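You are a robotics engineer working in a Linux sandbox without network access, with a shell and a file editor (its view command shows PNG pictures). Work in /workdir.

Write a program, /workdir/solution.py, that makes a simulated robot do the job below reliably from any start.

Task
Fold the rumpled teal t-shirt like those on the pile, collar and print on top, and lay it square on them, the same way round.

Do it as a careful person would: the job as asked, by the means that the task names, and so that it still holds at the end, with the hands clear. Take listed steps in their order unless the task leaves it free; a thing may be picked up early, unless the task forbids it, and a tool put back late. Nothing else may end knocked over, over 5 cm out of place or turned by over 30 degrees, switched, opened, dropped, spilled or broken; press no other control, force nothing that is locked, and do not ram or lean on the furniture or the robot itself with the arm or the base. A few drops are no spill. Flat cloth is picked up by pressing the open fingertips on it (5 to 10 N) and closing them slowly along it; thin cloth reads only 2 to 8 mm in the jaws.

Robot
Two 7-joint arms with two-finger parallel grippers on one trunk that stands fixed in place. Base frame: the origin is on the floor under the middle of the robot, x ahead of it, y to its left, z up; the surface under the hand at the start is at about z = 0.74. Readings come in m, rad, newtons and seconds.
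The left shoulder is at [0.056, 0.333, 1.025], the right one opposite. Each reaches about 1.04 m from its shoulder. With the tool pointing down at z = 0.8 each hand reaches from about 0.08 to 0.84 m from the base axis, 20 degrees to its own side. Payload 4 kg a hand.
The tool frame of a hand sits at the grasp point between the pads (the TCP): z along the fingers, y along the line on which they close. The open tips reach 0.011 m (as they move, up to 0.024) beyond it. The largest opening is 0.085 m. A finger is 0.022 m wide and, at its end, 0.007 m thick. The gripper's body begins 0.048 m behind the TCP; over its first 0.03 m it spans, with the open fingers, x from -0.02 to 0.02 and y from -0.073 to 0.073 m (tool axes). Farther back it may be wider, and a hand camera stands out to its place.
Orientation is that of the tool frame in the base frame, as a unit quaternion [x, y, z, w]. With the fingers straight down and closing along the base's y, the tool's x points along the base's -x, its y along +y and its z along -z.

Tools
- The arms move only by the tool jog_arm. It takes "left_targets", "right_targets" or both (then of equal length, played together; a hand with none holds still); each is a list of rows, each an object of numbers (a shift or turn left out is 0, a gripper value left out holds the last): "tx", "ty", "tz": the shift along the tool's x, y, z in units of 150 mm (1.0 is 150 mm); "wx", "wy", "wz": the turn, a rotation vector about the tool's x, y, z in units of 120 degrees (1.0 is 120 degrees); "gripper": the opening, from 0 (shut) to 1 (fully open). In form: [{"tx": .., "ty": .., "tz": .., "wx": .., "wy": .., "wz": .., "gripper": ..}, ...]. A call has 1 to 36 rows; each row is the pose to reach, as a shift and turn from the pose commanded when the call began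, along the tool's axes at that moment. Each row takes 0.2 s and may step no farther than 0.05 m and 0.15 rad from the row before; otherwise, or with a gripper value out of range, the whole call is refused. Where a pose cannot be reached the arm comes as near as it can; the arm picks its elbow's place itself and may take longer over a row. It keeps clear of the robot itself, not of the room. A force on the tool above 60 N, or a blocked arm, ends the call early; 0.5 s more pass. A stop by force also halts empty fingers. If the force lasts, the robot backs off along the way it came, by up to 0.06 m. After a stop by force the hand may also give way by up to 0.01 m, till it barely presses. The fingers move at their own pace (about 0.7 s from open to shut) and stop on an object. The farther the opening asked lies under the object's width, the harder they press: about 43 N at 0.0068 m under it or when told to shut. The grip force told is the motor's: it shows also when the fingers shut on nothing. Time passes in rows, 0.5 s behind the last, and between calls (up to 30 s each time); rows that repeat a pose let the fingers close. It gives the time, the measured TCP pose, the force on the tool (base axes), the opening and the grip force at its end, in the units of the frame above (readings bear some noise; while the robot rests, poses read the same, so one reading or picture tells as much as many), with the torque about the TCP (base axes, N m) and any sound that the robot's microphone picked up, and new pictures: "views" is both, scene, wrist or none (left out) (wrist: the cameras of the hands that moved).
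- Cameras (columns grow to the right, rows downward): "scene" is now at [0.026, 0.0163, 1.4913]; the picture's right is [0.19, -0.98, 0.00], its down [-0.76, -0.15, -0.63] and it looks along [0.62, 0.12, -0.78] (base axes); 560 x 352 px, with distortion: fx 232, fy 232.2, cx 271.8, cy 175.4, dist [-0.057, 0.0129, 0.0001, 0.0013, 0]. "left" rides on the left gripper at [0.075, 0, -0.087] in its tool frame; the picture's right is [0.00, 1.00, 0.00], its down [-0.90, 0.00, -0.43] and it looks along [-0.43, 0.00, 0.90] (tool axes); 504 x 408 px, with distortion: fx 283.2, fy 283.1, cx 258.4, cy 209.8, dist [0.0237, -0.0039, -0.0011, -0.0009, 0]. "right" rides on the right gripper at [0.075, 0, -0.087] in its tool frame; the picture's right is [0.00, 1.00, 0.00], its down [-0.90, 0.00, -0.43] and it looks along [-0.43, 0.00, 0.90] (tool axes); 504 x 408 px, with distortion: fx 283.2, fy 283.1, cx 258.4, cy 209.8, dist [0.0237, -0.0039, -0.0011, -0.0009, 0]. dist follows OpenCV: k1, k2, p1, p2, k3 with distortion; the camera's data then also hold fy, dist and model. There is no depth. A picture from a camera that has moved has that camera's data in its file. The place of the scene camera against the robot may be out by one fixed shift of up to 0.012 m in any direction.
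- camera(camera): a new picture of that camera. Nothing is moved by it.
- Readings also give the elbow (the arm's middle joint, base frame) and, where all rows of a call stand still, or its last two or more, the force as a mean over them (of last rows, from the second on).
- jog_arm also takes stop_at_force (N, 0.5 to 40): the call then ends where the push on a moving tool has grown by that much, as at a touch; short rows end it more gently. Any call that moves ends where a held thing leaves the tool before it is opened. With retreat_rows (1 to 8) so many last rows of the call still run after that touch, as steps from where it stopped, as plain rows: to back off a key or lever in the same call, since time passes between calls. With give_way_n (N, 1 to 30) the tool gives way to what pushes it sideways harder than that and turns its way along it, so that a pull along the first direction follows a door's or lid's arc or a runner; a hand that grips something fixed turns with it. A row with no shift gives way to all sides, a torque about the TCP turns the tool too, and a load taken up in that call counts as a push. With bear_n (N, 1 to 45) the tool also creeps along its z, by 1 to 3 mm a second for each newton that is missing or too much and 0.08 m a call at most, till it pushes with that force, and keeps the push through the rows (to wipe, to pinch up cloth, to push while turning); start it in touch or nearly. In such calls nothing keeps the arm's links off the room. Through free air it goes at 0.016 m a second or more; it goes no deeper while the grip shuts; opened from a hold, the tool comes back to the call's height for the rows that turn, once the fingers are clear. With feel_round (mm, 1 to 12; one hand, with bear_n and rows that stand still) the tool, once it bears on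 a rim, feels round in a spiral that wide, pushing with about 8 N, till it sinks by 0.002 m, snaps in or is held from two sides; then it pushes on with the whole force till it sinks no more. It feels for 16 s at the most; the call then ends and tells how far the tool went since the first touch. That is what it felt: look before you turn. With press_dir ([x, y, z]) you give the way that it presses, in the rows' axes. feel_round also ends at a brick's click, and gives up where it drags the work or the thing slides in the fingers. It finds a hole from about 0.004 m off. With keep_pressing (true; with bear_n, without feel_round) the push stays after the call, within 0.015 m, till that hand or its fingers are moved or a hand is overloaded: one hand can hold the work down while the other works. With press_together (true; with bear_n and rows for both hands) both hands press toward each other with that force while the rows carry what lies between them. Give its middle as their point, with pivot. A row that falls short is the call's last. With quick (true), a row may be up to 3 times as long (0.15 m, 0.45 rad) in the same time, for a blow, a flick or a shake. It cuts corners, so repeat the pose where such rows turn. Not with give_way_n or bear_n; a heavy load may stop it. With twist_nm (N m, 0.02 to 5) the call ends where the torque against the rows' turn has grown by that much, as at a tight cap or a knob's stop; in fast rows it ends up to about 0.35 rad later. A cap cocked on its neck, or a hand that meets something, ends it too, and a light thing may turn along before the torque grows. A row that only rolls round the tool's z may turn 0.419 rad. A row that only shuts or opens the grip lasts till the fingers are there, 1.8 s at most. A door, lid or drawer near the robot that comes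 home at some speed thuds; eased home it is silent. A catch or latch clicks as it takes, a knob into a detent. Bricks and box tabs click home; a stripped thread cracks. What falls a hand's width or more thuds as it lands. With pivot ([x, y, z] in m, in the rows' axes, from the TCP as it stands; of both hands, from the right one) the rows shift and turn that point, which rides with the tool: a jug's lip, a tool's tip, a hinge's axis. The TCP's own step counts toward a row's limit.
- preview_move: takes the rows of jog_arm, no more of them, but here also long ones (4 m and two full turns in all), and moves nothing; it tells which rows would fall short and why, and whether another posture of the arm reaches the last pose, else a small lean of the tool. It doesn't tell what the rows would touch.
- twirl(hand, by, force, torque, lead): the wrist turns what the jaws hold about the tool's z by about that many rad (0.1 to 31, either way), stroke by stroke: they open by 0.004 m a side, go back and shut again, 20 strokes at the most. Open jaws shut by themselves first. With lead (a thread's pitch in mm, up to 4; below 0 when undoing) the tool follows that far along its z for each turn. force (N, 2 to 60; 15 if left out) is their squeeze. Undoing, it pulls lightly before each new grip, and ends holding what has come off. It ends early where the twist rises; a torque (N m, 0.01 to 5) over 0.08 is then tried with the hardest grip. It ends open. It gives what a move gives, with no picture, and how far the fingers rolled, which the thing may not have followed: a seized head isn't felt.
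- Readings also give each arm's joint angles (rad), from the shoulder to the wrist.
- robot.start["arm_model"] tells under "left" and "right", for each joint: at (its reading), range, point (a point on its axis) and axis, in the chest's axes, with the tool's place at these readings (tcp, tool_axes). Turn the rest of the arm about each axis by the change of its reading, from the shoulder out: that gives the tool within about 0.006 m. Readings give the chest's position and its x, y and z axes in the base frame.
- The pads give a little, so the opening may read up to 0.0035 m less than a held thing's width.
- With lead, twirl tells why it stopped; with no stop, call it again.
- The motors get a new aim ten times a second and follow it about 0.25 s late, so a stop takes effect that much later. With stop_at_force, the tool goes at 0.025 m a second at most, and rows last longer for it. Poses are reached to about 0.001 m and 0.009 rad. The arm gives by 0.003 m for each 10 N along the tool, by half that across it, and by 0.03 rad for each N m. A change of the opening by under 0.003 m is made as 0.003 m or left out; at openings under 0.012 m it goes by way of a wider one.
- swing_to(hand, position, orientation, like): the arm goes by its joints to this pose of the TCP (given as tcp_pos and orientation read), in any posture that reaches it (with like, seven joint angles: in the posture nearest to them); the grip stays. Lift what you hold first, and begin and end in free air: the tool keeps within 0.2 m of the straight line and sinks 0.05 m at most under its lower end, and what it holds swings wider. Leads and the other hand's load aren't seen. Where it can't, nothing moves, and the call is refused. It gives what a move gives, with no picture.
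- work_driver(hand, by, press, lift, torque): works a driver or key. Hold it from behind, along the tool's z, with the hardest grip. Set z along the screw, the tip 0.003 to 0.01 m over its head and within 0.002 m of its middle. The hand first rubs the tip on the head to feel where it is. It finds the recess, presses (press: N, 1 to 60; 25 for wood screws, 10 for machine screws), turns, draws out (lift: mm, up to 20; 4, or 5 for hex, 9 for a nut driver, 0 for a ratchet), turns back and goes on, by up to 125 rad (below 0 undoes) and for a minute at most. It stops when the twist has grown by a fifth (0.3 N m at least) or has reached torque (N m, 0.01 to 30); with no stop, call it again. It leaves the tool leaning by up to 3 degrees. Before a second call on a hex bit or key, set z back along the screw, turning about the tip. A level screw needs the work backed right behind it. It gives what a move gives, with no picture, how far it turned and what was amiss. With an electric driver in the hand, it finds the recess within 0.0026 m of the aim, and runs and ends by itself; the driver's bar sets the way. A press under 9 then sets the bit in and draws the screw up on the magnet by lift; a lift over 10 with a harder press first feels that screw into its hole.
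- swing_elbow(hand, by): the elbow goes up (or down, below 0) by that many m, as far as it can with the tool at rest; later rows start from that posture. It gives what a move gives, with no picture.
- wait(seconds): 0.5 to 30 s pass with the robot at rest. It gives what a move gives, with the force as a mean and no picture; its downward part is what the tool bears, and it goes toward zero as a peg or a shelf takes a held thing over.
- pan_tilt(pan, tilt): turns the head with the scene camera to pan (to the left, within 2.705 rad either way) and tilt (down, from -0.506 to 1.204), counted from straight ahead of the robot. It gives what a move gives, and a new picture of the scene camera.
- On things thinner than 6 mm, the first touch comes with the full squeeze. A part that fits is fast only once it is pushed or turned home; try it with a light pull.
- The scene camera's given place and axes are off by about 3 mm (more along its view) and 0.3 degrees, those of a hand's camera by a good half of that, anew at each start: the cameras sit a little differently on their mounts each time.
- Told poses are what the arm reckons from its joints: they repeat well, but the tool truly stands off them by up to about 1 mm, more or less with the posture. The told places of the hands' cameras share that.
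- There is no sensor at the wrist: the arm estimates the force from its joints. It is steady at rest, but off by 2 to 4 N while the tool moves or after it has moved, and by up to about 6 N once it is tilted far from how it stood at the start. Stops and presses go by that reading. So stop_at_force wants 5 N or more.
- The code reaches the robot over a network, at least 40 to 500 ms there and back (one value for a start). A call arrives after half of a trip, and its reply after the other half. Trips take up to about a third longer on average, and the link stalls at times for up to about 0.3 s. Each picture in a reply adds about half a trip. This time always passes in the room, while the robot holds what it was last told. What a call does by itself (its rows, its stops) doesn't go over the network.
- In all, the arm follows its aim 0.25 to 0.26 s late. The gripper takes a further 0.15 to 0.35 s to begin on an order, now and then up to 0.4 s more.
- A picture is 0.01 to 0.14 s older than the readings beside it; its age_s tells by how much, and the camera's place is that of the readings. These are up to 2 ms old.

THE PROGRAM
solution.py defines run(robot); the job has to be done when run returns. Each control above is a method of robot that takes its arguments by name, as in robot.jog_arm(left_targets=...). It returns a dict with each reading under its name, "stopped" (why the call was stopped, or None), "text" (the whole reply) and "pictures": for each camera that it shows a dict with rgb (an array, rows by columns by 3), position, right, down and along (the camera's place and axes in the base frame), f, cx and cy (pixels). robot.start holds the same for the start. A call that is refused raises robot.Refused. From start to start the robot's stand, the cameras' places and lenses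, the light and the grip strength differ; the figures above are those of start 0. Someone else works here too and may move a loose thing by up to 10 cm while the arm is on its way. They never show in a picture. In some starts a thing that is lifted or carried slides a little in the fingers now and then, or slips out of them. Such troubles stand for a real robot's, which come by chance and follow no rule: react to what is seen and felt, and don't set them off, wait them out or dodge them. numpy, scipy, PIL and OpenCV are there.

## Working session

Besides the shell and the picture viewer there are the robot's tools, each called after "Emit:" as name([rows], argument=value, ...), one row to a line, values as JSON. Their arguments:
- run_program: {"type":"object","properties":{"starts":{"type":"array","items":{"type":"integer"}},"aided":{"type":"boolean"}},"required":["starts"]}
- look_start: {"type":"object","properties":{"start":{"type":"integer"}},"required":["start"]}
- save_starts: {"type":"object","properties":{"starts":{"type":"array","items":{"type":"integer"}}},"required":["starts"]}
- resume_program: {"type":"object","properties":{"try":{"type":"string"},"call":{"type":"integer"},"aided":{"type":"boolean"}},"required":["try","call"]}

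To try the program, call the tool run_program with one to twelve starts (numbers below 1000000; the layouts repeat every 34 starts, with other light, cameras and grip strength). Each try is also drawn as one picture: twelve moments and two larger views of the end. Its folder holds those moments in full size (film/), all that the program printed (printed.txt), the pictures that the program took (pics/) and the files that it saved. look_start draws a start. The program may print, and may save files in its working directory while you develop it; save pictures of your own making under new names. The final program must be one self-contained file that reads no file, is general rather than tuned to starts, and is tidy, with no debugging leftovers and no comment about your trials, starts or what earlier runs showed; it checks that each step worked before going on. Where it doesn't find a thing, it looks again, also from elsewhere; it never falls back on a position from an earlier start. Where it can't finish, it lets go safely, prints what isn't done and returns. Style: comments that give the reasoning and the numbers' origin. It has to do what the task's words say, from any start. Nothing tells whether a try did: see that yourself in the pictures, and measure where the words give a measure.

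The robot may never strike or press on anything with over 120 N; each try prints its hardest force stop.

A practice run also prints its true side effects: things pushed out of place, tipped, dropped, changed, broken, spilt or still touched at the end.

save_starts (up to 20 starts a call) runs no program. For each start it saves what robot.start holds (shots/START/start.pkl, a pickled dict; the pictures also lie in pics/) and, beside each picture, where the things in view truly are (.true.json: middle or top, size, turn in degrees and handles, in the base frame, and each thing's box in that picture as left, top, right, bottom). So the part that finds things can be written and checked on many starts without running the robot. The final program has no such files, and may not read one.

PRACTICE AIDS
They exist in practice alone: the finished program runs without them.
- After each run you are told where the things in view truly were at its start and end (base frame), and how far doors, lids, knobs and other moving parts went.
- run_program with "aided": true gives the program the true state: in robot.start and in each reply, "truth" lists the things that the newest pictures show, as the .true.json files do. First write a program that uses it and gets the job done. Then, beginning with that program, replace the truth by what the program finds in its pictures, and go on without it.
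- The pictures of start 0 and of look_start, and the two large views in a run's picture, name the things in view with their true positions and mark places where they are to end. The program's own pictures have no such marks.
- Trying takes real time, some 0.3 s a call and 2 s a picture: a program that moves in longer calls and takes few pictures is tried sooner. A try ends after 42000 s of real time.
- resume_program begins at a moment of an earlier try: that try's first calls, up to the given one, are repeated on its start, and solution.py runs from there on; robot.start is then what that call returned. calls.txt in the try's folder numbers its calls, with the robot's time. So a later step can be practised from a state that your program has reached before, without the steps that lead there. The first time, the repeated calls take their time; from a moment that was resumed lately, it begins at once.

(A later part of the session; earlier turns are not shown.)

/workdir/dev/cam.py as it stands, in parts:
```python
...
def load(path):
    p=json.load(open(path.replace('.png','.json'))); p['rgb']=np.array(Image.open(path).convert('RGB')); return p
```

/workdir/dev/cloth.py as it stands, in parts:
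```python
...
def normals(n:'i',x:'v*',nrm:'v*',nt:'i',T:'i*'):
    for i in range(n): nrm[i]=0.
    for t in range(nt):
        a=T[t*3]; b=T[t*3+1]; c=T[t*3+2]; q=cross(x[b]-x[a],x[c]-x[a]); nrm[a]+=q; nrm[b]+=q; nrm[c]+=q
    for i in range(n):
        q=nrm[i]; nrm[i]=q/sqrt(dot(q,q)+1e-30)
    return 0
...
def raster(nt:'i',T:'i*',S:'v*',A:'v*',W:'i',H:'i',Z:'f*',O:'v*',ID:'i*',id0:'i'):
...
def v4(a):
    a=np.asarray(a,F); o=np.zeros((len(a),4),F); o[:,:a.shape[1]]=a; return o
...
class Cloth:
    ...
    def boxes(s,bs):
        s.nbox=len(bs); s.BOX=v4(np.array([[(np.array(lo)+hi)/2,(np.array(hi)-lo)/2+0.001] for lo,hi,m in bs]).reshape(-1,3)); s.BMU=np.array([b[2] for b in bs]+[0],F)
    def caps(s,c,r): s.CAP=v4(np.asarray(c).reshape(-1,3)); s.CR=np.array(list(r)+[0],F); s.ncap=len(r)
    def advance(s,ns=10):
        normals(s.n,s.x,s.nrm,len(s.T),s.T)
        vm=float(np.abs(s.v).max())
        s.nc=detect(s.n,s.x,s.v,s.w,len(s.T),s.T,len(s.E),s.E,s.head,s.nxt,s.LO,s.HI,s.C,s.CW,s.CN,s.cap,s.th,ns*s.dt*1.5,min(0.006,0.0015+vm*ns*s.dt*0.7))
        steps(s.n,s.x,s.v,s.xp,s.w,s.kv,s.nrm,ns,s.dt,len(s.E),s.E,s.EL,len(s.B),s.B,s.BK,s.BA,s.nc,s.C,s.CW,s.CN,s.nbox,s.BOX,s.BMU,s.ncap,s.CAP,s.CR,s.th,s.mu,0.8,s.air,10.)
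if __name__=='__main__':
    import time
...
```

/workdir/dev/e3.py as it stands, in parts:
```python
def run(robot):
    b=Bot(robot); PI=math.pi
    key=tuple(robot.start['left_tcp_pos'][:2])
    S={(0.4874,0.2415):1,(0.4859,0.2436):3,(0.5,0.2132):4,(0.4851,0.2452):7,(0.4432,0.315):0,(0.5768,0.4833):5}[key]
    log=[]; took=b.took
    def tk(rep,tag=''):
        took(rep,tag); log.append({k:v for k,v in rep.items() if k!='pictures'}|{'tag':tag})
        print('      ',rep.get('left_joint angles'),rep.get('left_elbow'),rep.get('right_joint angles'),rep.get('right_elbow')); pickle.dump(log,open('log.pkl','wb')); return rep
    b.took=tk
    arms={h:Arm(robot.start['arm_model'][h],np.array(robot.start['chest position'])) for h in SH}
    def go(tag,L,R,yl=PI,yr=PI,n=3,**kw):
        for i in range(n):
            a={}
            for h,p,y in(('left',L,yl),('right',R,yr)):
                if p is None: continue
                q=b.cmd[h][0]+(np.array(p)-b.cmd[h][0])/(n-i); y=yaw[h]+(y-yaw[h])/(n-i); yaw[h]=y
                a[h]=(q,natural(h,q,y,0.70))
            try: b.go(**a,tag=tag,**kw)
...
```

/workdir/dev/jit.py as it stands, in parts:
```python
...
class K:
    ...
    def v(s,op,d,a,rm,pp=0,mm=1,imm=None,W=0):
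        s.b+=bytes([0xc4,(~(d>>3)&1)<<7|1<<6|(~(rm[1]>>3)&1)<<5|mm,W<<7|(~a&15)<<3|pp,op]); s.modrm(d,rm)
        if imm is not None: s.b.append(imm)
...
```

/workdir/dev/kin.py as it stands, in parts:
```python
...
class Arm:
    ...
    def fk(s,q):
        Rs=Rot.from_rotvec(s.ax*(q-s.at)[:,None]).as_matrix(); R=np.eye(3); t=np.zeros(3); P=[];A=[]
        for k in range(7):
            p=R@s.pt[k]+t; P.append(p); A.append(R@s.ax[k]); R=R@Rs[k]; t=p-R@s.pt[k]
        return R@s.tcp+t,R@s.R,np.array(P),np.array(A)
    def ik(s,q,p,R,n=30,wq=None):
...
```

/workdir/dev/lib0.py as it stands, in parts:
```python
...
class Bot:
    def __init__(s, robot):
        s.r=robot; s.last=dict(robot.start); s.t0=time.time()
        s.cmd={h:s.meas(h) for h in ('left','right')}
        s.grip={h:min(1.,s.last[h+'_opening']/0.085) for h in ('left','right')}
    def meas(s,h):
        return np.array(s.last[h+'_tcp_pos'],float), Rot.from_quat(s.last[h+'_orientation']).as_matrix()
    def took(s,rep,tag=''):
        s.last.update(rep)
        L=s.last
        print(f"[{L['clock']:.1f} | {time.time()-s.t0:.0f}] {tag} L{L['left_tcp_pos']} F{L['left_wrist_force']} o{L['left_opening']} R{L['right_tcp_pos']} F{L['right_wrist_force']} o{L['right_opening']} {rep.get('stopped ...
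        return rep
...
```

```bash
cd /workdir/dev; cat > mock.py <<'EOF'
"""Local stand-in for the robot: same API, own cloth model and renderer."""
import numpy as np, cv2, math, pickle, json, os, time, copy
from PIL import Image
from scipy.spatial.transform import Rotation as Rot
from scipy.spatial import ConvexHull
import cloth as CL
from cloth import Cloth, v4, raster, F, I
from kin import Arm
HERE=os.path.dirname(os.path.abspath(__file__))
class Refused(Exception): pass
def tipx(w): return 0.011+0.0571*(math.sqrt(1-((w/2-0.0051)/0.0571)**2)-0.7556)
rv=lambda v:Rot.from_rotvec(v).as_matrix()
H=('left','right')
def texture(S):
    t=np.zeros((800,800,3),np.uint8); t[:]=(34,104,96)
    cv2.putText(t,'BRAMELUNE',(305,190),0,1.05,(215,220,205),5); cv2.putText(t,'taps and bottles',(328,228),0,0.55,(215,220,205),2)
    cv2.ellipse(t,(400,0),(95,85),0,0,180,(25,80,75),3)
    return t
def tube(a,b,r,n=8):
    d=b-a; u=np.cross(d,[0.3,0.5,0.8]); u/=np.linalg.norm(u); w=np.cross(d/np.linalg.norm(d),u); d1=d/np.linalg.norm(d)
    ring=np.array([u*math.cos(t)+w*math.sin(t) for t in np.arange(n)*2*math.pi/n])*r
    cs=[(a-d1*r*0.8,0.2)]+[(a+d*s,1) for s in np.linspace(0,1,5)]+[(b+d1*r*0.8,0.2)]
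    V=np.vstack([c+ring*k for c,k in cs]); T=[]
    for s in range(len(cs)-1):
        for i in range(n): j=(i+1)%n; T+=[(s*n+i,s*n+j,s*n+n+i),(s*n+j,s*n+n+j,s*n+n+i)]
    return V,np.array(T)
def segdist(a,b,c,d):
    t=np.linspace(0,1,7)[:,None]; P=a+(b-a)*t; e=d-c; u=np.clip((P-c)@e/(e@e),0,1)[:,None]
    return np.linalg.norm(P-c-u*e,axis=1).min()
class Robot:
    Refused=Refused
    def __init__(s,start=1,heap=0,out=None,aided=False,nocloth=False,slip=0.,**kw):
        s.rng=np.random.default_rng(start*100+heap); d=pickle.load(open(f'{HERE}/../shots/{start%34}/start.pkl','rb'))
        tr=json.load(open(f'{HERE}/../shots/{start%34}/pics/000_scene.true.json'))['things']
        s.pile=np.array(tr[1]['centre'][:2]); s.x0=s.pile[0]-0.204; s.y0=s.pile[1]-0.826; s.aided=aided; s.out=out; s.nocloth=nocloth; s.slip=slip
        s.model=d['arm_model']; s.arm={h:Arm(s.model[h],np.array(d['chest position'])) for h in H}; s.q={h:s.arm[h].at.copy() for h in H}
        s.pose={h:s.arm[h].fk(s.q[h])[:2] for h in H}; s.cmd=dict(s.pose); s.w={h:0.085 for h in H}; s.aim=dict(s.w); s.force={h:0. for h in H}; s.hold={h:None for h in H}
        s.head=list(d['head pan, tilt']); s.f=d['pictures']['scene']['f']; s.clock=0.; s.quiet=9.; s.active=0.; s.n=0; s.film=[]; s.warned=set(); s.nextfilm=0; s.events=[]
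        s.camerr=np.array([0.006,-0.007,0.004])+s.rng.normal(0,0.002,3)
        s.c=c=Cloth(**kw); s.tex=texture(c.S); s.setboxes()
        hp=pickle.load(open(f'{HERE}/heaps.pkl','rb')) if heap is not None else None
        if hp is not None:
            x=hp[heap%len(hp)].copy(); x[:,:2]-=x[:,:2].mean(0); n=x[c.neck,:2]; t=np.array(tr[0]['neck'][:2])-tr[0]['centre'][:2]
            c.x[:,:3]=x@rv([0,0,math.atan2(t[1],t[0])-math.atan2(n[1],n[0])]).T+[*tr[0]['centre'][:2],0]
        s.start=s.reply(None,['scene','right','left']); s.start['arm_model']=s.model
    def setboxes(s):
        x0,y0,p=s.x0,s.y0,s.pile
        s.B=[((x0,y0,0.715),(x0+0.75,y0+1,0.74),s.c.mut),((p[0]-0.186,p[1]-0.143,0.73),(p[0]+0.186,p[1]+0.143,0.779),0.6),((-1,y0+1.01,0),(2,2,3),0.4),((x0+0.76,-2,0),(2,2,3),0.4),((-2,-2,-1),(2,2,0),0.5),((-0.2,-0.45,0.72),(0.17,0.45,0.74),0.4)]
        s.c.boxes(s.B)
    def surf(s,p):
        return max([hi[2] for lo,hi,m in s.B[:2] if lo[0]<p[0]<hi[0] and lo[1]<p[1]<hi[1]],default=0)
    def sink(s,p,R,w):
        tips=[p+R@[a,b,tipx(w)] for a in(-0.011,0.011) for b in(-w/2-0.004,w/2+0.004)]
        return max(s.surf(t)-t[2] for t in tips)
    def warn(s,m):
        k=(m[:18],s.n)
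        if k not in s.warned: s.warned.add(k); s.events.append((round(s.clock,1),m)); print(f'  !!MOCK {s.clock:.1f} {m}')
    def links(s,h):
        p,R,P,A=s.arm[h].fk(s.q[h]); p,R=s.pose[h]; w=s.w[h]
        L=[(P[1],P[3],0.055),(P[3],P[5],0.047),(P[5],p-R[:,2]*0.15,0.046),(p+R@[0,-0.03-w/4,-0.065],p+R@[0,0.03+w/4,-0.065],0.022),(p-R[:,2]*0.15,p-R[:,2]*0.09,0.04),(p+R@[0.075,0,-0.105],p+R@[0.06,0,-0.16],0.022)]
        return L+[(p+R@[0,k*(w/2+0.006),tipx(w)-0.006],p+R@[0,k*(w/2+0.01),-0.05],0.008) for k in(-1,1)]
    def check(s):
        L={h:s.links(h) for h in H}
        for h in H:
            for k,(a,b,r) in enumerate(L[h]):
                for e in(a,b):
                    if e[1]+r>s.y0+1.01 or e[0]+r>s.x0+0.76: s.warn(f'wall {h} link {k}')
                    if k<6 and e[2]-r<s.surf(e): s.warn(f'table {h} link {k}')
                if k>0 and segdist(a,b,np.array([-0.04,0,0.8]),np.array([-0.02,0,1.5]))<r+0.07: s.warn(f'head {h} link {k}')
        d=min((segdist(a,b,c,e)-r-q,i,j) for i,(a,b,r) in enumerate(L['left'][:6]) for j,(c,e,q) in enumerate(L['right'][:6]))
        if d[0]<0.015: s.warn(f'arms close together {d}')
    def tick(s,goal,dt=0.2):
        """goal: {hand:(p,R)}; hands go there in dt"""
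        old=dict(s.pose); w0=dict(s.w); c=s.c
        for h in H:
            floor=0.003 if s.hold[h] is not None and len(s.hold[h][0]) else 0.
            s.w[h]+=np.clip(max(s.aim[h],floor)-s.w[h],-0.12*dt,0.12*dt)
            p,R=goal.get(h,s.cmd[h]); pen=max(0,s.sink(p,R,s.w[h])); s.force[h]=pen*4000+(4 if pen>0 else 0)
            if s.force[h]>60: s.warn(f'force {h} {s.force[h]:.0f}')
            p=p+[0,0,pen]
            if np.abs(p-old[h][0]).max()>1e-5 or np.abs(R-old[h][1]).max()>1e-5:
                s.q[h],e=s.arm[h].ik(s.q[h],p,R)
                if e>0.003: s.warn(f'short {h} {e:.3f} at {p.round(2)} q {s.q[h].round(2)}'); p,R=s.arm[h].fk(s.q[h])[:2]
            s.pose[h]=(p,R)
        s.check(); s.clock+=dt
        if s.nocloth: return
        near=any(np.linalg.norm(c.x[:,:3]-(s.pose[h][0]+s.pose[h][1][:,2]*0.01),axis=1).min()<0.06 for h in H)
        if near: s.quiet=0
        if s.quiet>0.6: return
        s.active+=dt; n=max(1,round(dt/0.008)); caps={h:s.links(h)[2:] for h in H}; back=c.x.copy()
        for h in H:
            p,R=old[h]
            if s.w[h]<w0[h]-1e-6 and s.hold[h] is None and s.aim[h]<0.03 or s.hold[h] is None and s.w[h]<w0[h]-1e-6 and s.force[h]>0:
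                l=(c.x[:,:3]-p)@R; t=tipx(w0[h]); sel=np.where((np.abs(l[:,0])<0.0135)&(np.abs(l[:,1])<w0[h]/2+0.006)&(l[:,2]<t+0.003)&(l[:,2]>-0.03)&(c.w>0))[0]
                a=l[sel]; b=a.copy(); b[:,1]*=0.06; hgt=t-a[:,2]
                ymax=np.abs(a[:,1]).max(initial=0); b[:,2]=tipx(0)-np.minimum(0.05,hgt+0.8*(ymax-np.abs(a[:,1])))
                if len(sel): c.w[sel]=0; s.hold[h]=(sel,a,b,w0[h])
            elif s.hold[h] is not None and (s.w[h]>w0[h]+1e-6 or s.w[h]<0.004 and s.pose[h][0][2]>0.85 and s.rng.random()<s.slip*dt):
                if s.w[h]<=w0[h]+1e-6: s.warn(f'slip {h}')
                c.w[s.hold[h][0]]=1; s.hold[h]=None
        ws={h:Rot.from_matrix(old[h][1].T@s.pose[h][1]).as_rotvec() for h in H}
        for i in range(n):
            u=(i+1)/n; C=[];Rr=[]
            for h in H:
                p=old[h][0]+(s.pose[h][0]-old[h][0])*u; w=w0[h]+(s.w[h]-w0[h])*u; vel=(s.pose[h][0]-old[h][0])/dt
                if s.hold[h] is not None:
                    R=old[h][1]@rv(ws[h]*u); sel,a,b,wa=s.hold[h]; k=min(1,(wa-w)/(wa-0.003)); l=a+(b-a)*k
                    c.kv[sel,:3]=(l@R.T+p-c.x[sel,:3])/0.008
                if near:
                    for j,(a,b,r) in enumerate(caps[h]):
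                        if j>=4 and (s.hold[h] is not None or w<0.012): continue
                        C.append((a-vel*dt*(1-i/n),b-a,vel)); Rr.append(r)
            c.caps(np.array(C).reshape(-1,3,3),Rr); c.advance()
        s.quiet=s.quiet+dt if np.percentile(np.abs(c.x-back).max(1),99)<0.004*dt else 0
        if all(s.hold[h] is not None for h in H):
            a,b=(s.hold[h][0] for h in H); rest=np.linalg.norm(c.U[a,None,:2]-c.U[None,b,:2],axis=2); cur=np.linalg.norm(c.x[a,None,:3]-c.x[None,b,:3],axis=2)
            if (cur-rest).max()>0.06: s.warn(f'overstretched by {(cur-rest).max():.3f}')
        if s.out and s.active>=s.nextfilm: s.nextfilm=s.active+1.; s.film.append(s.shot())
    def shot(s,big=1):
        o=np.array([0.15,-1.15,1.6]); al=np.array([0.55,0.1,0.9])-o; al/=np.linalg.norm(al); r=np.cross(al,[0,0,1]); r/=np.linalg.norm(r)
        im=s.render(dict(position=o,right=r,down=np.cross(al,r),along=al,f=290*big,fy=290*big,cx=130*big,cy=110*big),260*big,220*big,True)
        cv2.putText(im,f'{s.clock:.0f}',(2,12),0,0.45,(255,0,0)); return im
    def render(s,p,W,Hh,thin=False):
        o=p['position']; M=np.array([p['right'],p['down'],p['along']]); u,v=np.meshgrid((np.arange(W)-p['cx'])/p['f'],(np.arange(Hh)-p['cy'])/p['fy'])
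        D=(np.stack([u,v,np.ones_like(u)],-1)@M).astype(F); D[np.abs(D)<1e-7]=1e-7; Z=np.zeros((Hh,W),F); im=np.zeros((Hh,W,3),F)
        for k,((lo,hi,m),col) in enumerate(zip(s.B,[(190,182,170),(30,92,86),(150,143,130),(155,148,135),(120,110,98),(50,50,52)])):
            t0=(np.array(lo,F)-o.astype(F))/D; t1=(np.array(hi,F)-o.astype(F))/D; tn=np.minimum(t0,t1).max(-1); hit=(tn<np.maximum(t0,t1).min(-1))&(tn>0); hit&=1/np.maximum(tn,1e-6)>Z
            Z[hit]=1/tn[hit]; im[hit]=col
            if k==1:
                P=o+D[hit]*tn[hit][:,None]; im[hit]=s.tex[np.clip(((hi[0]-P[:,0])*1000).astype(int),0,799),np.clip(((s.pile[1]-P[:,1])*1000+400).astype(int),0,799)]*np.where(P[:,2:]>0.778,0.9,0.6)
        O=np.zeros((Hh,W,4),F); ID=np.full((Hh,W),-1,I); c=s.c
        def draw(V,T,A,id0):
            l=(V-o)@M.T; z=np.where(l[:,2]>0.02,1/np.maximum(l[:,2],0.02),-1)
            raster(len(T),np.ascontiguousarray(T,I),v4(np.c_[l[:,0]*z*p['f']+p['cx'],l[:,1]*z*p['fy']+p['cy'],z]),A,W,Hh,Z,O,ID,id0)
        CL.normals(c.n,c.x,c.nrm,len(c.T),c.T); light=np.abs(c.nrm[:,:3]@[-0.35,-0.3,0.89])
        draw(c.x[:,:3],c.T,v4(np.c_[c.U[:,:2],light]),0)
        for h in H:
            for j,(a,b,r) in enumerate(s.links(h)):
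                if j==5 and p.get('hand')==h: continue
                V,T=tube(a,b,r*(0.3 if thin and j<3 else 1)); draw(V,T,v4(np.c_[np.full(len(V),215. if j<3 else 28.),np.zeros((len(V),2))]),100000)
        m=(ID>=0)&(ID<100000); a=O[m]; col=s.tex[np.clip((a[:,1]*1000).astype(int),0,799),np.clip((a[:,0]*1000+400).astype(int),0,799)].astype(F)
        col[c.side[ID[m]]==1]=(34,104,96) if not thin else (60,90,150); im[m]=col*(0.5+0.55*a[:,2:3]); m=ID>=100000; im[m]=O[m][:,:1]
        im=cv2.GaussianBlur(im,(0,0),0.6)+s.rng.normal(0,1.5,im.shape).astype(F)
        return np.clip(im,0,255).astype(np.uint8)
    def picture(s,name):
        if name=='scene':
            pan,t=s.head; al=np.array([math.cos(t)*math.cos(pan),math.cos(t)*math.sin(pan),-math.sin(t)]); r=np.array([math.sin(pan),-math.cos(pan),0]); dn=np.cross(al,r)
            p=dict(position=np.array([0,0,1.548])+al*0.06+dn*0.014,right=r,down=dn,along=al,f=s.f,fy=s.f,cx=272.,cy=175.); W,Hh=560,352; err=s.camerr
        else:
            t,R=s.pose[name]; p=dict(position=t+R@[0.075,0,-0.087],right=R[:,1],down=R@[-0.902,0,-0.432],along=R@[-0.432,0,0.902],f=283.2,fy=283.2,cx=258.,cy=210.,hand=name); W,Hh=504,408; err=0
        p['rgb']=s.render(p,W,Hh); p['position']=p['position']+err; p.update(dist=np.zeros(5),model='radial',age_s=0.03)
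        if s.out:
            Image.fromarray(p['rgb']).save(f'{s.out}/pics/{s.n:03d}_{name}.png'); json.dump({k:(v.tolist() if isinstance(v,np.ndarray) else v) for k,v in p.items() if k!='rgb'},open(f'{s.out}/pics/{s.n:03d}_{name}.json','w'))
        return p
    def truth(s):
        c=s.c; x=c.x[:,:3].astype(float); r=lambda a:np.round(a,3).tolist()
        return [dict(name='teal t-shirt',centre=r(x.mean(0)),corners=[],top_z=r(x[:,2].max()),own_corners=r(x[c.corner]),neck=r(x[c.neck])),dict(name='folded teal t-shirt',centre=[*r(s.pile),0.769])]
    def reply(s,stopped,cams=()):
        d=dict(stopped=stopped,text='',clock=round(s.clock,1))
        for h in H:
            p,R=s.pose[h]; d.update({h+'_tcp_pos':p.round(4).tolist(),h+'_orientation':Rot.from_matrix(R).as_quat().round(4).tolist(),h+'_wrist_force':(s.rng.normal(0,1,3)+[0,0,s.force[h]]).round(1).tolist(),
                h+'_opening':round(float(s.w[h]),4),h+'_grasp_force':33. if s.aim[h]<0.002 else 0.1,h+'_joint angles':s.q[h].round(3).tolist(),h+'_elbow':s.arm[h].fk(s.q[h])[2][3].round(3).tolist()})
        d['chest position']=[0,0,1.025]; d['head pan, tilt']=list(s.head); d['pictures']={c:s.picture(c) for c in cams}
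        if s.aided and cams: d['truth']=s.truth()
        s.n+=1; return d
    def jog_arm(s,left_targets=None,right_targets=None,views=None,stop_at_force=None,bear_n=None,quick=False):
        rows={h:r for h,r in zip(H,(left_targets,right_targets)) if r}; n=len(next(iter(rows.values()))); P={}
        if not 1<=n<=36 or any(len(r)!=n for r in rows.values()): raise Refused('row count')
        for h,rs in rows.items():
            p0,R0=s.cmd[h]; P[h]=[(p0,R0,None)]
            for r in rs:
                p=p0+R0@np.array([r.get(k,0) for k in('tx','ty','tz')])*0.15; R=R0@rv(np.array([r.get(k,0) for k in('wx','wy','wz')])*2*math.pi/3); k=3 if quick else 1
                w=Rot.from_matrix(P[h][-1][1].T@R).as_rotvec()
                if np.linalg.norm(p-P[h][-1][0])>0.05*k or np.linalg.norm(w)>(0.15*k if np.linalg.norm(w[:2])>1e-3 or quick else 0.419) or not 0<=r.get('gripper',0)<=1: raise Refused(f'row {len(P[h])} steps farther than a row can')
                P[h].append((p,R,r.get('gripper')))
        stopped=None; s.tick({},0.1)
        for i in range(1,n+1):
            for h in P:
                if P[h][i][2] is not None: s.aim[h]=P[h][i][2]*0.085
                p,R=P[h][i][:2]
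                if bear_n: p=p+R[:,2]*(0.0005-s.sink(p,R,s.w[h]))/max(0.3,-R[2,2])
                if stop_at_force and s.sink(p,R,s.w[h])>0: p=p+[0,0,s.sink(p,R,s.w[h])-0.0003]; stopped=f'stopped in row {i} ({h} hand): the force on the tool changed by as much as was asked'
                s.cmd[h]=(p,R)
            s.tick({h:s.cmd[h] for h in P})
            if all(np.abs(P[h][i][0]-P[h][i-1][0]).max()<1e-6 for h in P):
                while any(abs(s.w[h]-s.aim[h])>0.0035 for h in P): s.tick({})
            if stopped: break
        s.tick({},0.24); s.tick({},0.24)
        for h in P:
            if np.linalg.norm(s.pose[h][0]-s.cmd[h][0])>0.02: s.cmd[h]=s.pose[h]
        return s.reply(stopped,(['scene'] if views in('both','scene') else [])+(list(P) if views in('both','wrist') else []))
    def swing_to(s,hand,position,orientation,like=None):
        R=Rot.from_quat(orientation).as_matrix(); q,e=s.arm[hand].ik(like,np.array(position),R,200)
        if e>0.003: raise Refused('no posture')
        s.q[hand]=q; s.cmd[hand]=s.pose[hand]=(np.array(position),R); s.clock+=8; return s.reply(None)
    def wait(s,seconds):
        for i in range(round(seconds/0.2)): s.tick({})
        return s.reply(None)
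    def camera(s,camera): s.tick({},0.2); return s.reply(None,[camera])
    def pan_tilt(s,pan,tilt):
        s.head=[pan,tilt]
        for i in range(7): s.tick({})
        return s.reply(None,['scene'])
    def top(s,res=0.003):
        p=dict(position=np.array([s.x0+0.33,s.y0+0.48,10.74]),right=np.array([0,-1.,0]),down=np.array([-1.,0,0]),along=np.array([0,0,-1.]),f=10/res,fy=10/res,cx=0.58/res,cy=0.44/res)
        return s.render(p,int(1.16/res),int(0.88/res),True)
    def savefilm(s,path,n=40,lo=0,hi=None):
        f=s.film[lo:hi]; f=[f[int(i)] for i in np.linspace(0,len(f)-1,min(n,len(f)))]; f+=[f[0]*0]*(-len(f)%8)
        Image.fromarray(np.vstack([np.hstack(f[i:i+8]) for i in range(0,len(f),8)])).save(path)
def make_heaps(k=4,**kw):
    out=[]
    for seed in range(k):
        rng=np.random.default_rng(seed); c=Cloth(**kw); c.x[:,2]+=0.745; c.boxes([((-2,-2,0.6),(2,2,0.74),0.7)])
        uv=[(0.0,0.47),(0.05,0.42),(-0.1,0.3),(0.15,0.5)][seed%4]; g=np.hypot(c.U[:,0]-uv[0],c.U[:,1]-uv[1])<0.02; c.w[g]=0
        for i in range(int(8.5/0.008)):
            t=i*0.008; ctr=c.x[g,:3].mean(0); vz=0.3 if t<2 else 0 if t<3 else -0.125 if t<7 else 0; om=(1.5 if 3.5<t<7 else 0)
            c.kv[g,:3]=np.array([0,0,vz])+np.cross([0,0,om],c.x[g,:3]-ctr)+(0.05*np.array([math.cos(2*t+seed),math.sin(2*t+seed),0]) if 3.5<t<7 else 0)
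            if t>7: c.w[:]=1
            c.advance()
        out.append(c.x[:,:3].copy())
    pickle.dump(out,open(f'{HERE}/heaps.pkl','wb'))
if __name__=='__main__':
    make_heaps()
    ims=[]
    for k in range(4): r=Robot(1,k); ims.append(r.start['pictures']['scene']['rgb']); print(r.truth()[0])
    Image.fromarray(np.vstack([np.hstack(ims[:2]),np.hstack(ims[2:])])).save('t.png')
EOF
time python3 mock.py
```

```text
{'name': 'teal t-shirt', 'centre': [0.512, 0.024, 0.769], 'corners': [], 'top_z': 0.835, 'own_corners': [[0.351, 0.018, 0.766], [0.399, -0.077, 0.746], [0.448, 0.174, 0.741], [0.522, 0.141, 0.744]], 'neck': [0.534, -0.028, 0.741]}
{'name': 'teal t-shirt', 'centre': [0.512, 0.024, 0.771], 'corners': [], 'top_z': 0.857, 'own_corners': [[0.675, 0.009, 0.741], [0.528, 0.156, 0.748], [0.543, 0.176, 0.741], [0.485, -0.028, 0.741]], 'neck': [0.535, -0.032, 0.741]}
{'name': 'teal t-shirt', 'centre': [0.512, 0.024, 0.772], 'corners': [], 'top_z': 0.825, 'own_corners': [[0.533, 0.064, 0.741], [0.533, 0.024, 0.741], [0.426, 0.14, 0.741], [0.579, 0.057, 0.741]], 'neck': [0.57, -0.114, 0.757]}
{'name': 'teal t-shirt', 'centre': [0.512, 0.024, 0.77], 'corners': [], 'top_z': 0.828, 'own_corners': [[0.481, 0.067, 0.747], [0.559, -0.091, 0.745], [0.31, 0.047, 0.741], [0.497, 0.124, 0.741]], 'neck': [0.571, -0.116, 0.747]}
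real	1m12.548s
user	1m12.314s
sys	0m0.228s
```

View /workdir/dev/t.png

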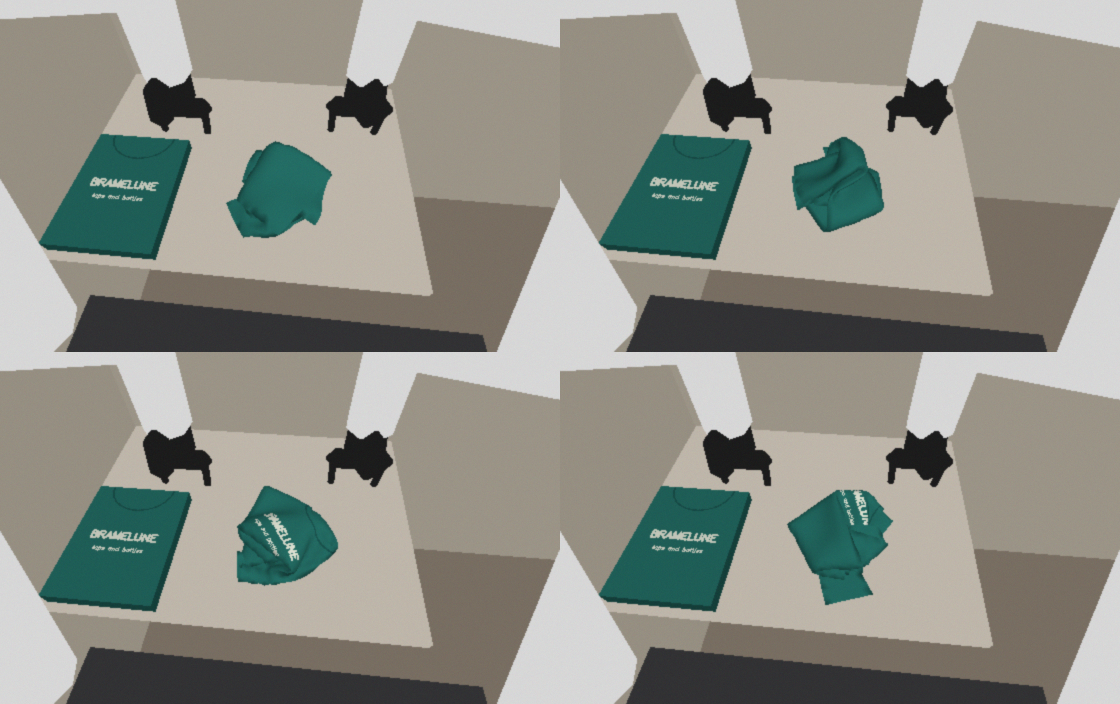

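```bash
cd /workdir; ls; ls dev runs; cat dev/lib0.py; cat dev/cam.py
```

```text
dev
pics
runs
shots
solution.py
start0
dev:
cam.py
cloth.py
e1.py
e2.py
e3.py
heaps.pkl
jit.py
kin.py
lib0.py
m0.png
m1.png
m2.png
mock.py
t.png

runs:
002_start1
004_start1
005_start1
005_start12
005_start13
005_start3
005_start4
005_start7
006_start1
006_start3
006_start4
006_start5
006_start7
import time, math, json, pickle
import numpy as np, cv2
from scipy.spatial.transform import Rotation as Rot, Slerp

DOWN = np.array([[-1.,0,0],[0,1,0],[0,0,-1]])
def rz(a): return Rot.from_rotvec([0,0,a]).as_matrix()
def rv(v): return Rot.from_rotvec(v).as_matrix()
def tool(yaw=0., lean=0., toward=0.):
    """fingers down, turned by yaw, then leaning so that they point toward the heading `toward`"""
    return rv(lean*np.array([math.sin(toward),-math.cos(toward),0]))@rz(yaw)@DOWN
class Bot:
    def __init__(s, robot):
        s.r=robot; s.last=dict(robot.start); s.t0=time.time()
        s.cmd={h:s.meas(h) for h in ('left','right')}
        s.grip={h:min(1.,s.last[h+'_opening']/0.085) for h in ('left','right')}
    def meas(s,h):
        return np.array(s.last[h+'_tcp_pos'],float), Rot.from_quat(s.last[h+'_orientation']).as_matrix()
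    def took(s,rep,tag=''):
        s.last.update(rep)
        L=s.last
        print(f"[{L['clock']:.1f} | {time.time()-s.t0:.0f}] {tag} L{L['left_tcp_pos']} F{L['left_wrist_force']} o{L['left_opening']} R{L['right_tcp_pos']} F{L['right_wrist_force']} o{L['right_opening']} {rep.get('stopped') or ''}",flush=True)
        return rep
    def rows(s,h,poses):
        p0,R0=s.cmd[h]; out=[]
        for p,R,g in poses:
            t=R0.T@(p-p0)/0.15; w=Rot.from_matrix(R0.T@R).as_rotvec()/(2*math.pi/3)
            out.append(dict(tx=float(t[0]),ty=float(t[1]),tz=float(t[2]),wx=float(w[0]),wy=float(w[1]),wz=float(w[2]),gripper=float(np.clip(g,0,1))))
        return out
    def play(s,paths,tag='',**kw):
        n=len(next(iter(paths.values())))
        views=kw.pop('views',None)
        for i in range(0,n,36):
            a={h+'_targets':s.rows(h,P[i:i+36]) for h,P in paths.items()}
            if views and i+36>=n: a['views']=views
            rep=s.took(s.r.jog_arm(**a,**kw),tag)
            for h,P in paths.items():
                p,R,g=P[i:i+36][-1]; s.grip[h]=g
                pm,Rm=s.meas(h)
                off=np.linalg.norm(pm-p); ang=Rot.from_matrix(Rm.T@R).magnitude()
                if rep.get('stopped') or 'bear_n' in kw or off>0.004 or ang>0.03:
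                    s.cmd[h]=(pm,Rm)
                    if 'bear_n' not in kw and 'stop_at_force' not in kw: print('   off',h,round(off,4),round(ang,3),rep['text'][:300].replace('\n','; '))
                else: s.cmd[h]=(p,R)
            if rep.get('stopped'): break
        return rep
    def go(s,left=None,right=None,step=0.045,turn=0.135,tag='',hold=0,**kw):
        """left/right: list of (pos,R,grip) waypoints, None entries keep"""
        W={h:(w if isinstance(w,list) else [w]) for h,w in (('left',left),('right',right)) if w is not None}
        cur={h:(*s.cmd[h],s.grip[h]) for h in W}; paths={h:[] for h in W}
        for k in range(len(next(iter(W.values())))):
            n=1; tgt={}
            for h in W:
                w=list(W[h][k])+[None]*3
                p=cur[h][0] if w[0] is None else np.array(w[0],float); R=cur[h][1] if w[1] is None else w[1]; g=cur[h][2] if w[2] is None else w[2]
                tgt[h]=(p,R,g)
                n=max(n,math.ceil(np.linalg.norm(p-cur[h][0])/step),math.ceil(Rot.from_matrix(cur[h][1].T@R).magnitude()/turn))
            for h in W:
                p0,R0,g0=cur[h]; p,R,g=tgt[h]; w=Rot.from_matrix(R0.T@R).as_rotvec()
                for i in range(1,n+1):
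                    u=i/n; paths[h].append((p0+(p-p0)*u,R0@rv(w*u),g0+(g-g0)*u))
            cur=tgt
        for h in W: paths[h]+= [paths[h][-1]]*hold
        return s.play(paths,tag,**kw)
    def truth(s):
        for t in s.last.get('truth') or []:
            if 'corners' in t: print('   TRUTH',t)

SH={'left':np.array([0.056,0.333,1.025]),'right':np.array([0.056,-0.333,1.025])}
def natural(h,p,yaw=0.,reach=0.69):
    p=np.array(p,float); d=p-SH[h]; toward=math.atan2(d[1],d[0])
    for lean in np.arange(0,2.6,0.02):
        R=tool(yaw,lean,toward)
        if np.linalg.norm(d-0.3095*R[:,2])<reach: break
    return R
def tip(w):
    return 0.011+0.0571*(math.sqrt(1-((w/2-0.0051)/0.0571)**2)-0.7556)
def wrap(a,per=2*math.pi): return (a+per/2)%per-per/2
def npath(b,h,pts,yaw,n=6):
    out=[]; p0=b.cmd[h][0]
    for p in pts:
        p=np.array(p,float)
        for i in range(1,n+1):
            q=p0+(p-p0)*i/n; out.append((q,natural(h,q,yaw)))
        p0=p
    return out
import numpy as np, cv2, json, pickle
from PIL import Image
def project(p, P):
    P=np.asarray(P,float); d=P-np.asarray(p['position'])
    x=d@np.asarray(p['right']); y=d@np.asarray(p['down']); z=d@np.asarray(p['along'])
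    z=np.where(z>1e-3,z,1e-3)
    x=x/z; y=y/z
    k1,k2,p1,p2,k3=p['dist']; r2=x*x+y*y
    rad=1+k1*r2+k2*r2**2+k3*r2**3
    xd=x*rad+2*p1*x*y+p2*(r2+2*x*x); yd=y*rad+p1*(r2+2*y*y)+2*p2*x*y
    return np.stack([p['f']*xd+p['cx'],p['fy']*yd+p['cy']],-1)
def ray(p,uv):
    uv=np.asarray(uv,float).reshape(-1,1,2)
    K=np.array([[p['f'],0,p['cx']],[0,p['fy'],p['cy']],[0,0,1]])
    n=cv2.undistortPoints(uv,K,np.asarray(p['dist'],float)).reshape(-1,2)
    return n[:,:1]*np.asarray(p['right'])+n[:,1:]*np.asarray(p['down'])+np.asarray(p['along'])
def onplane(p,uv,z):
    r=ray(p,uv); o=np.asarray(p['position'])
    return o+r*((z-o[2])/r[:,2:])
def topview(p,z=0.74,x0=0.1,x1=1.2,y0=-0.7,y1=0.9,res=0.002):
    xs=np.arange(x1,x0,-res); ys=np.arange(y1,y0,-res)
    X,Y=np.meshgrid(xs,ys,indexing='ij')
    uv=project(p,np.stack([X,Y,np.full_like(X,z)],-1)).astype(np.float32)
    return cv2.remap(p['rgb'],uv[...,0],uv[...,1],cv2.INTER_CUBIC)
def grid(im,x1=1.2,y1=0.9,res=0.002,step=0.1):
    im=im.copy()
    for x in np.arange(-0.5,1.5,step):
        r=int(round((x1-x)/res))
        if 0<=r<im.shape[0]:
            im[r,::4]=(255,255,0); cv2.putText(im,f'{x:.1f}',(0,r-2),0,0.35,(255,0,0))
    for y in np.arange(-1,1.5,step):
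        c=int(round((y1-y)/res))
        if 0<=c<im.shape[1]:
            im[::4,c]=(255,255,0); cv2.putText(im,f'{y:.1f}',(c+1,10),0,0.35,(255,0,0))
    return im
def load(path):
    p=json.load(open(path.replace('.png','.json'))); p['rgb']=np.array(Image.open(path).convert('RGB')); return p
```

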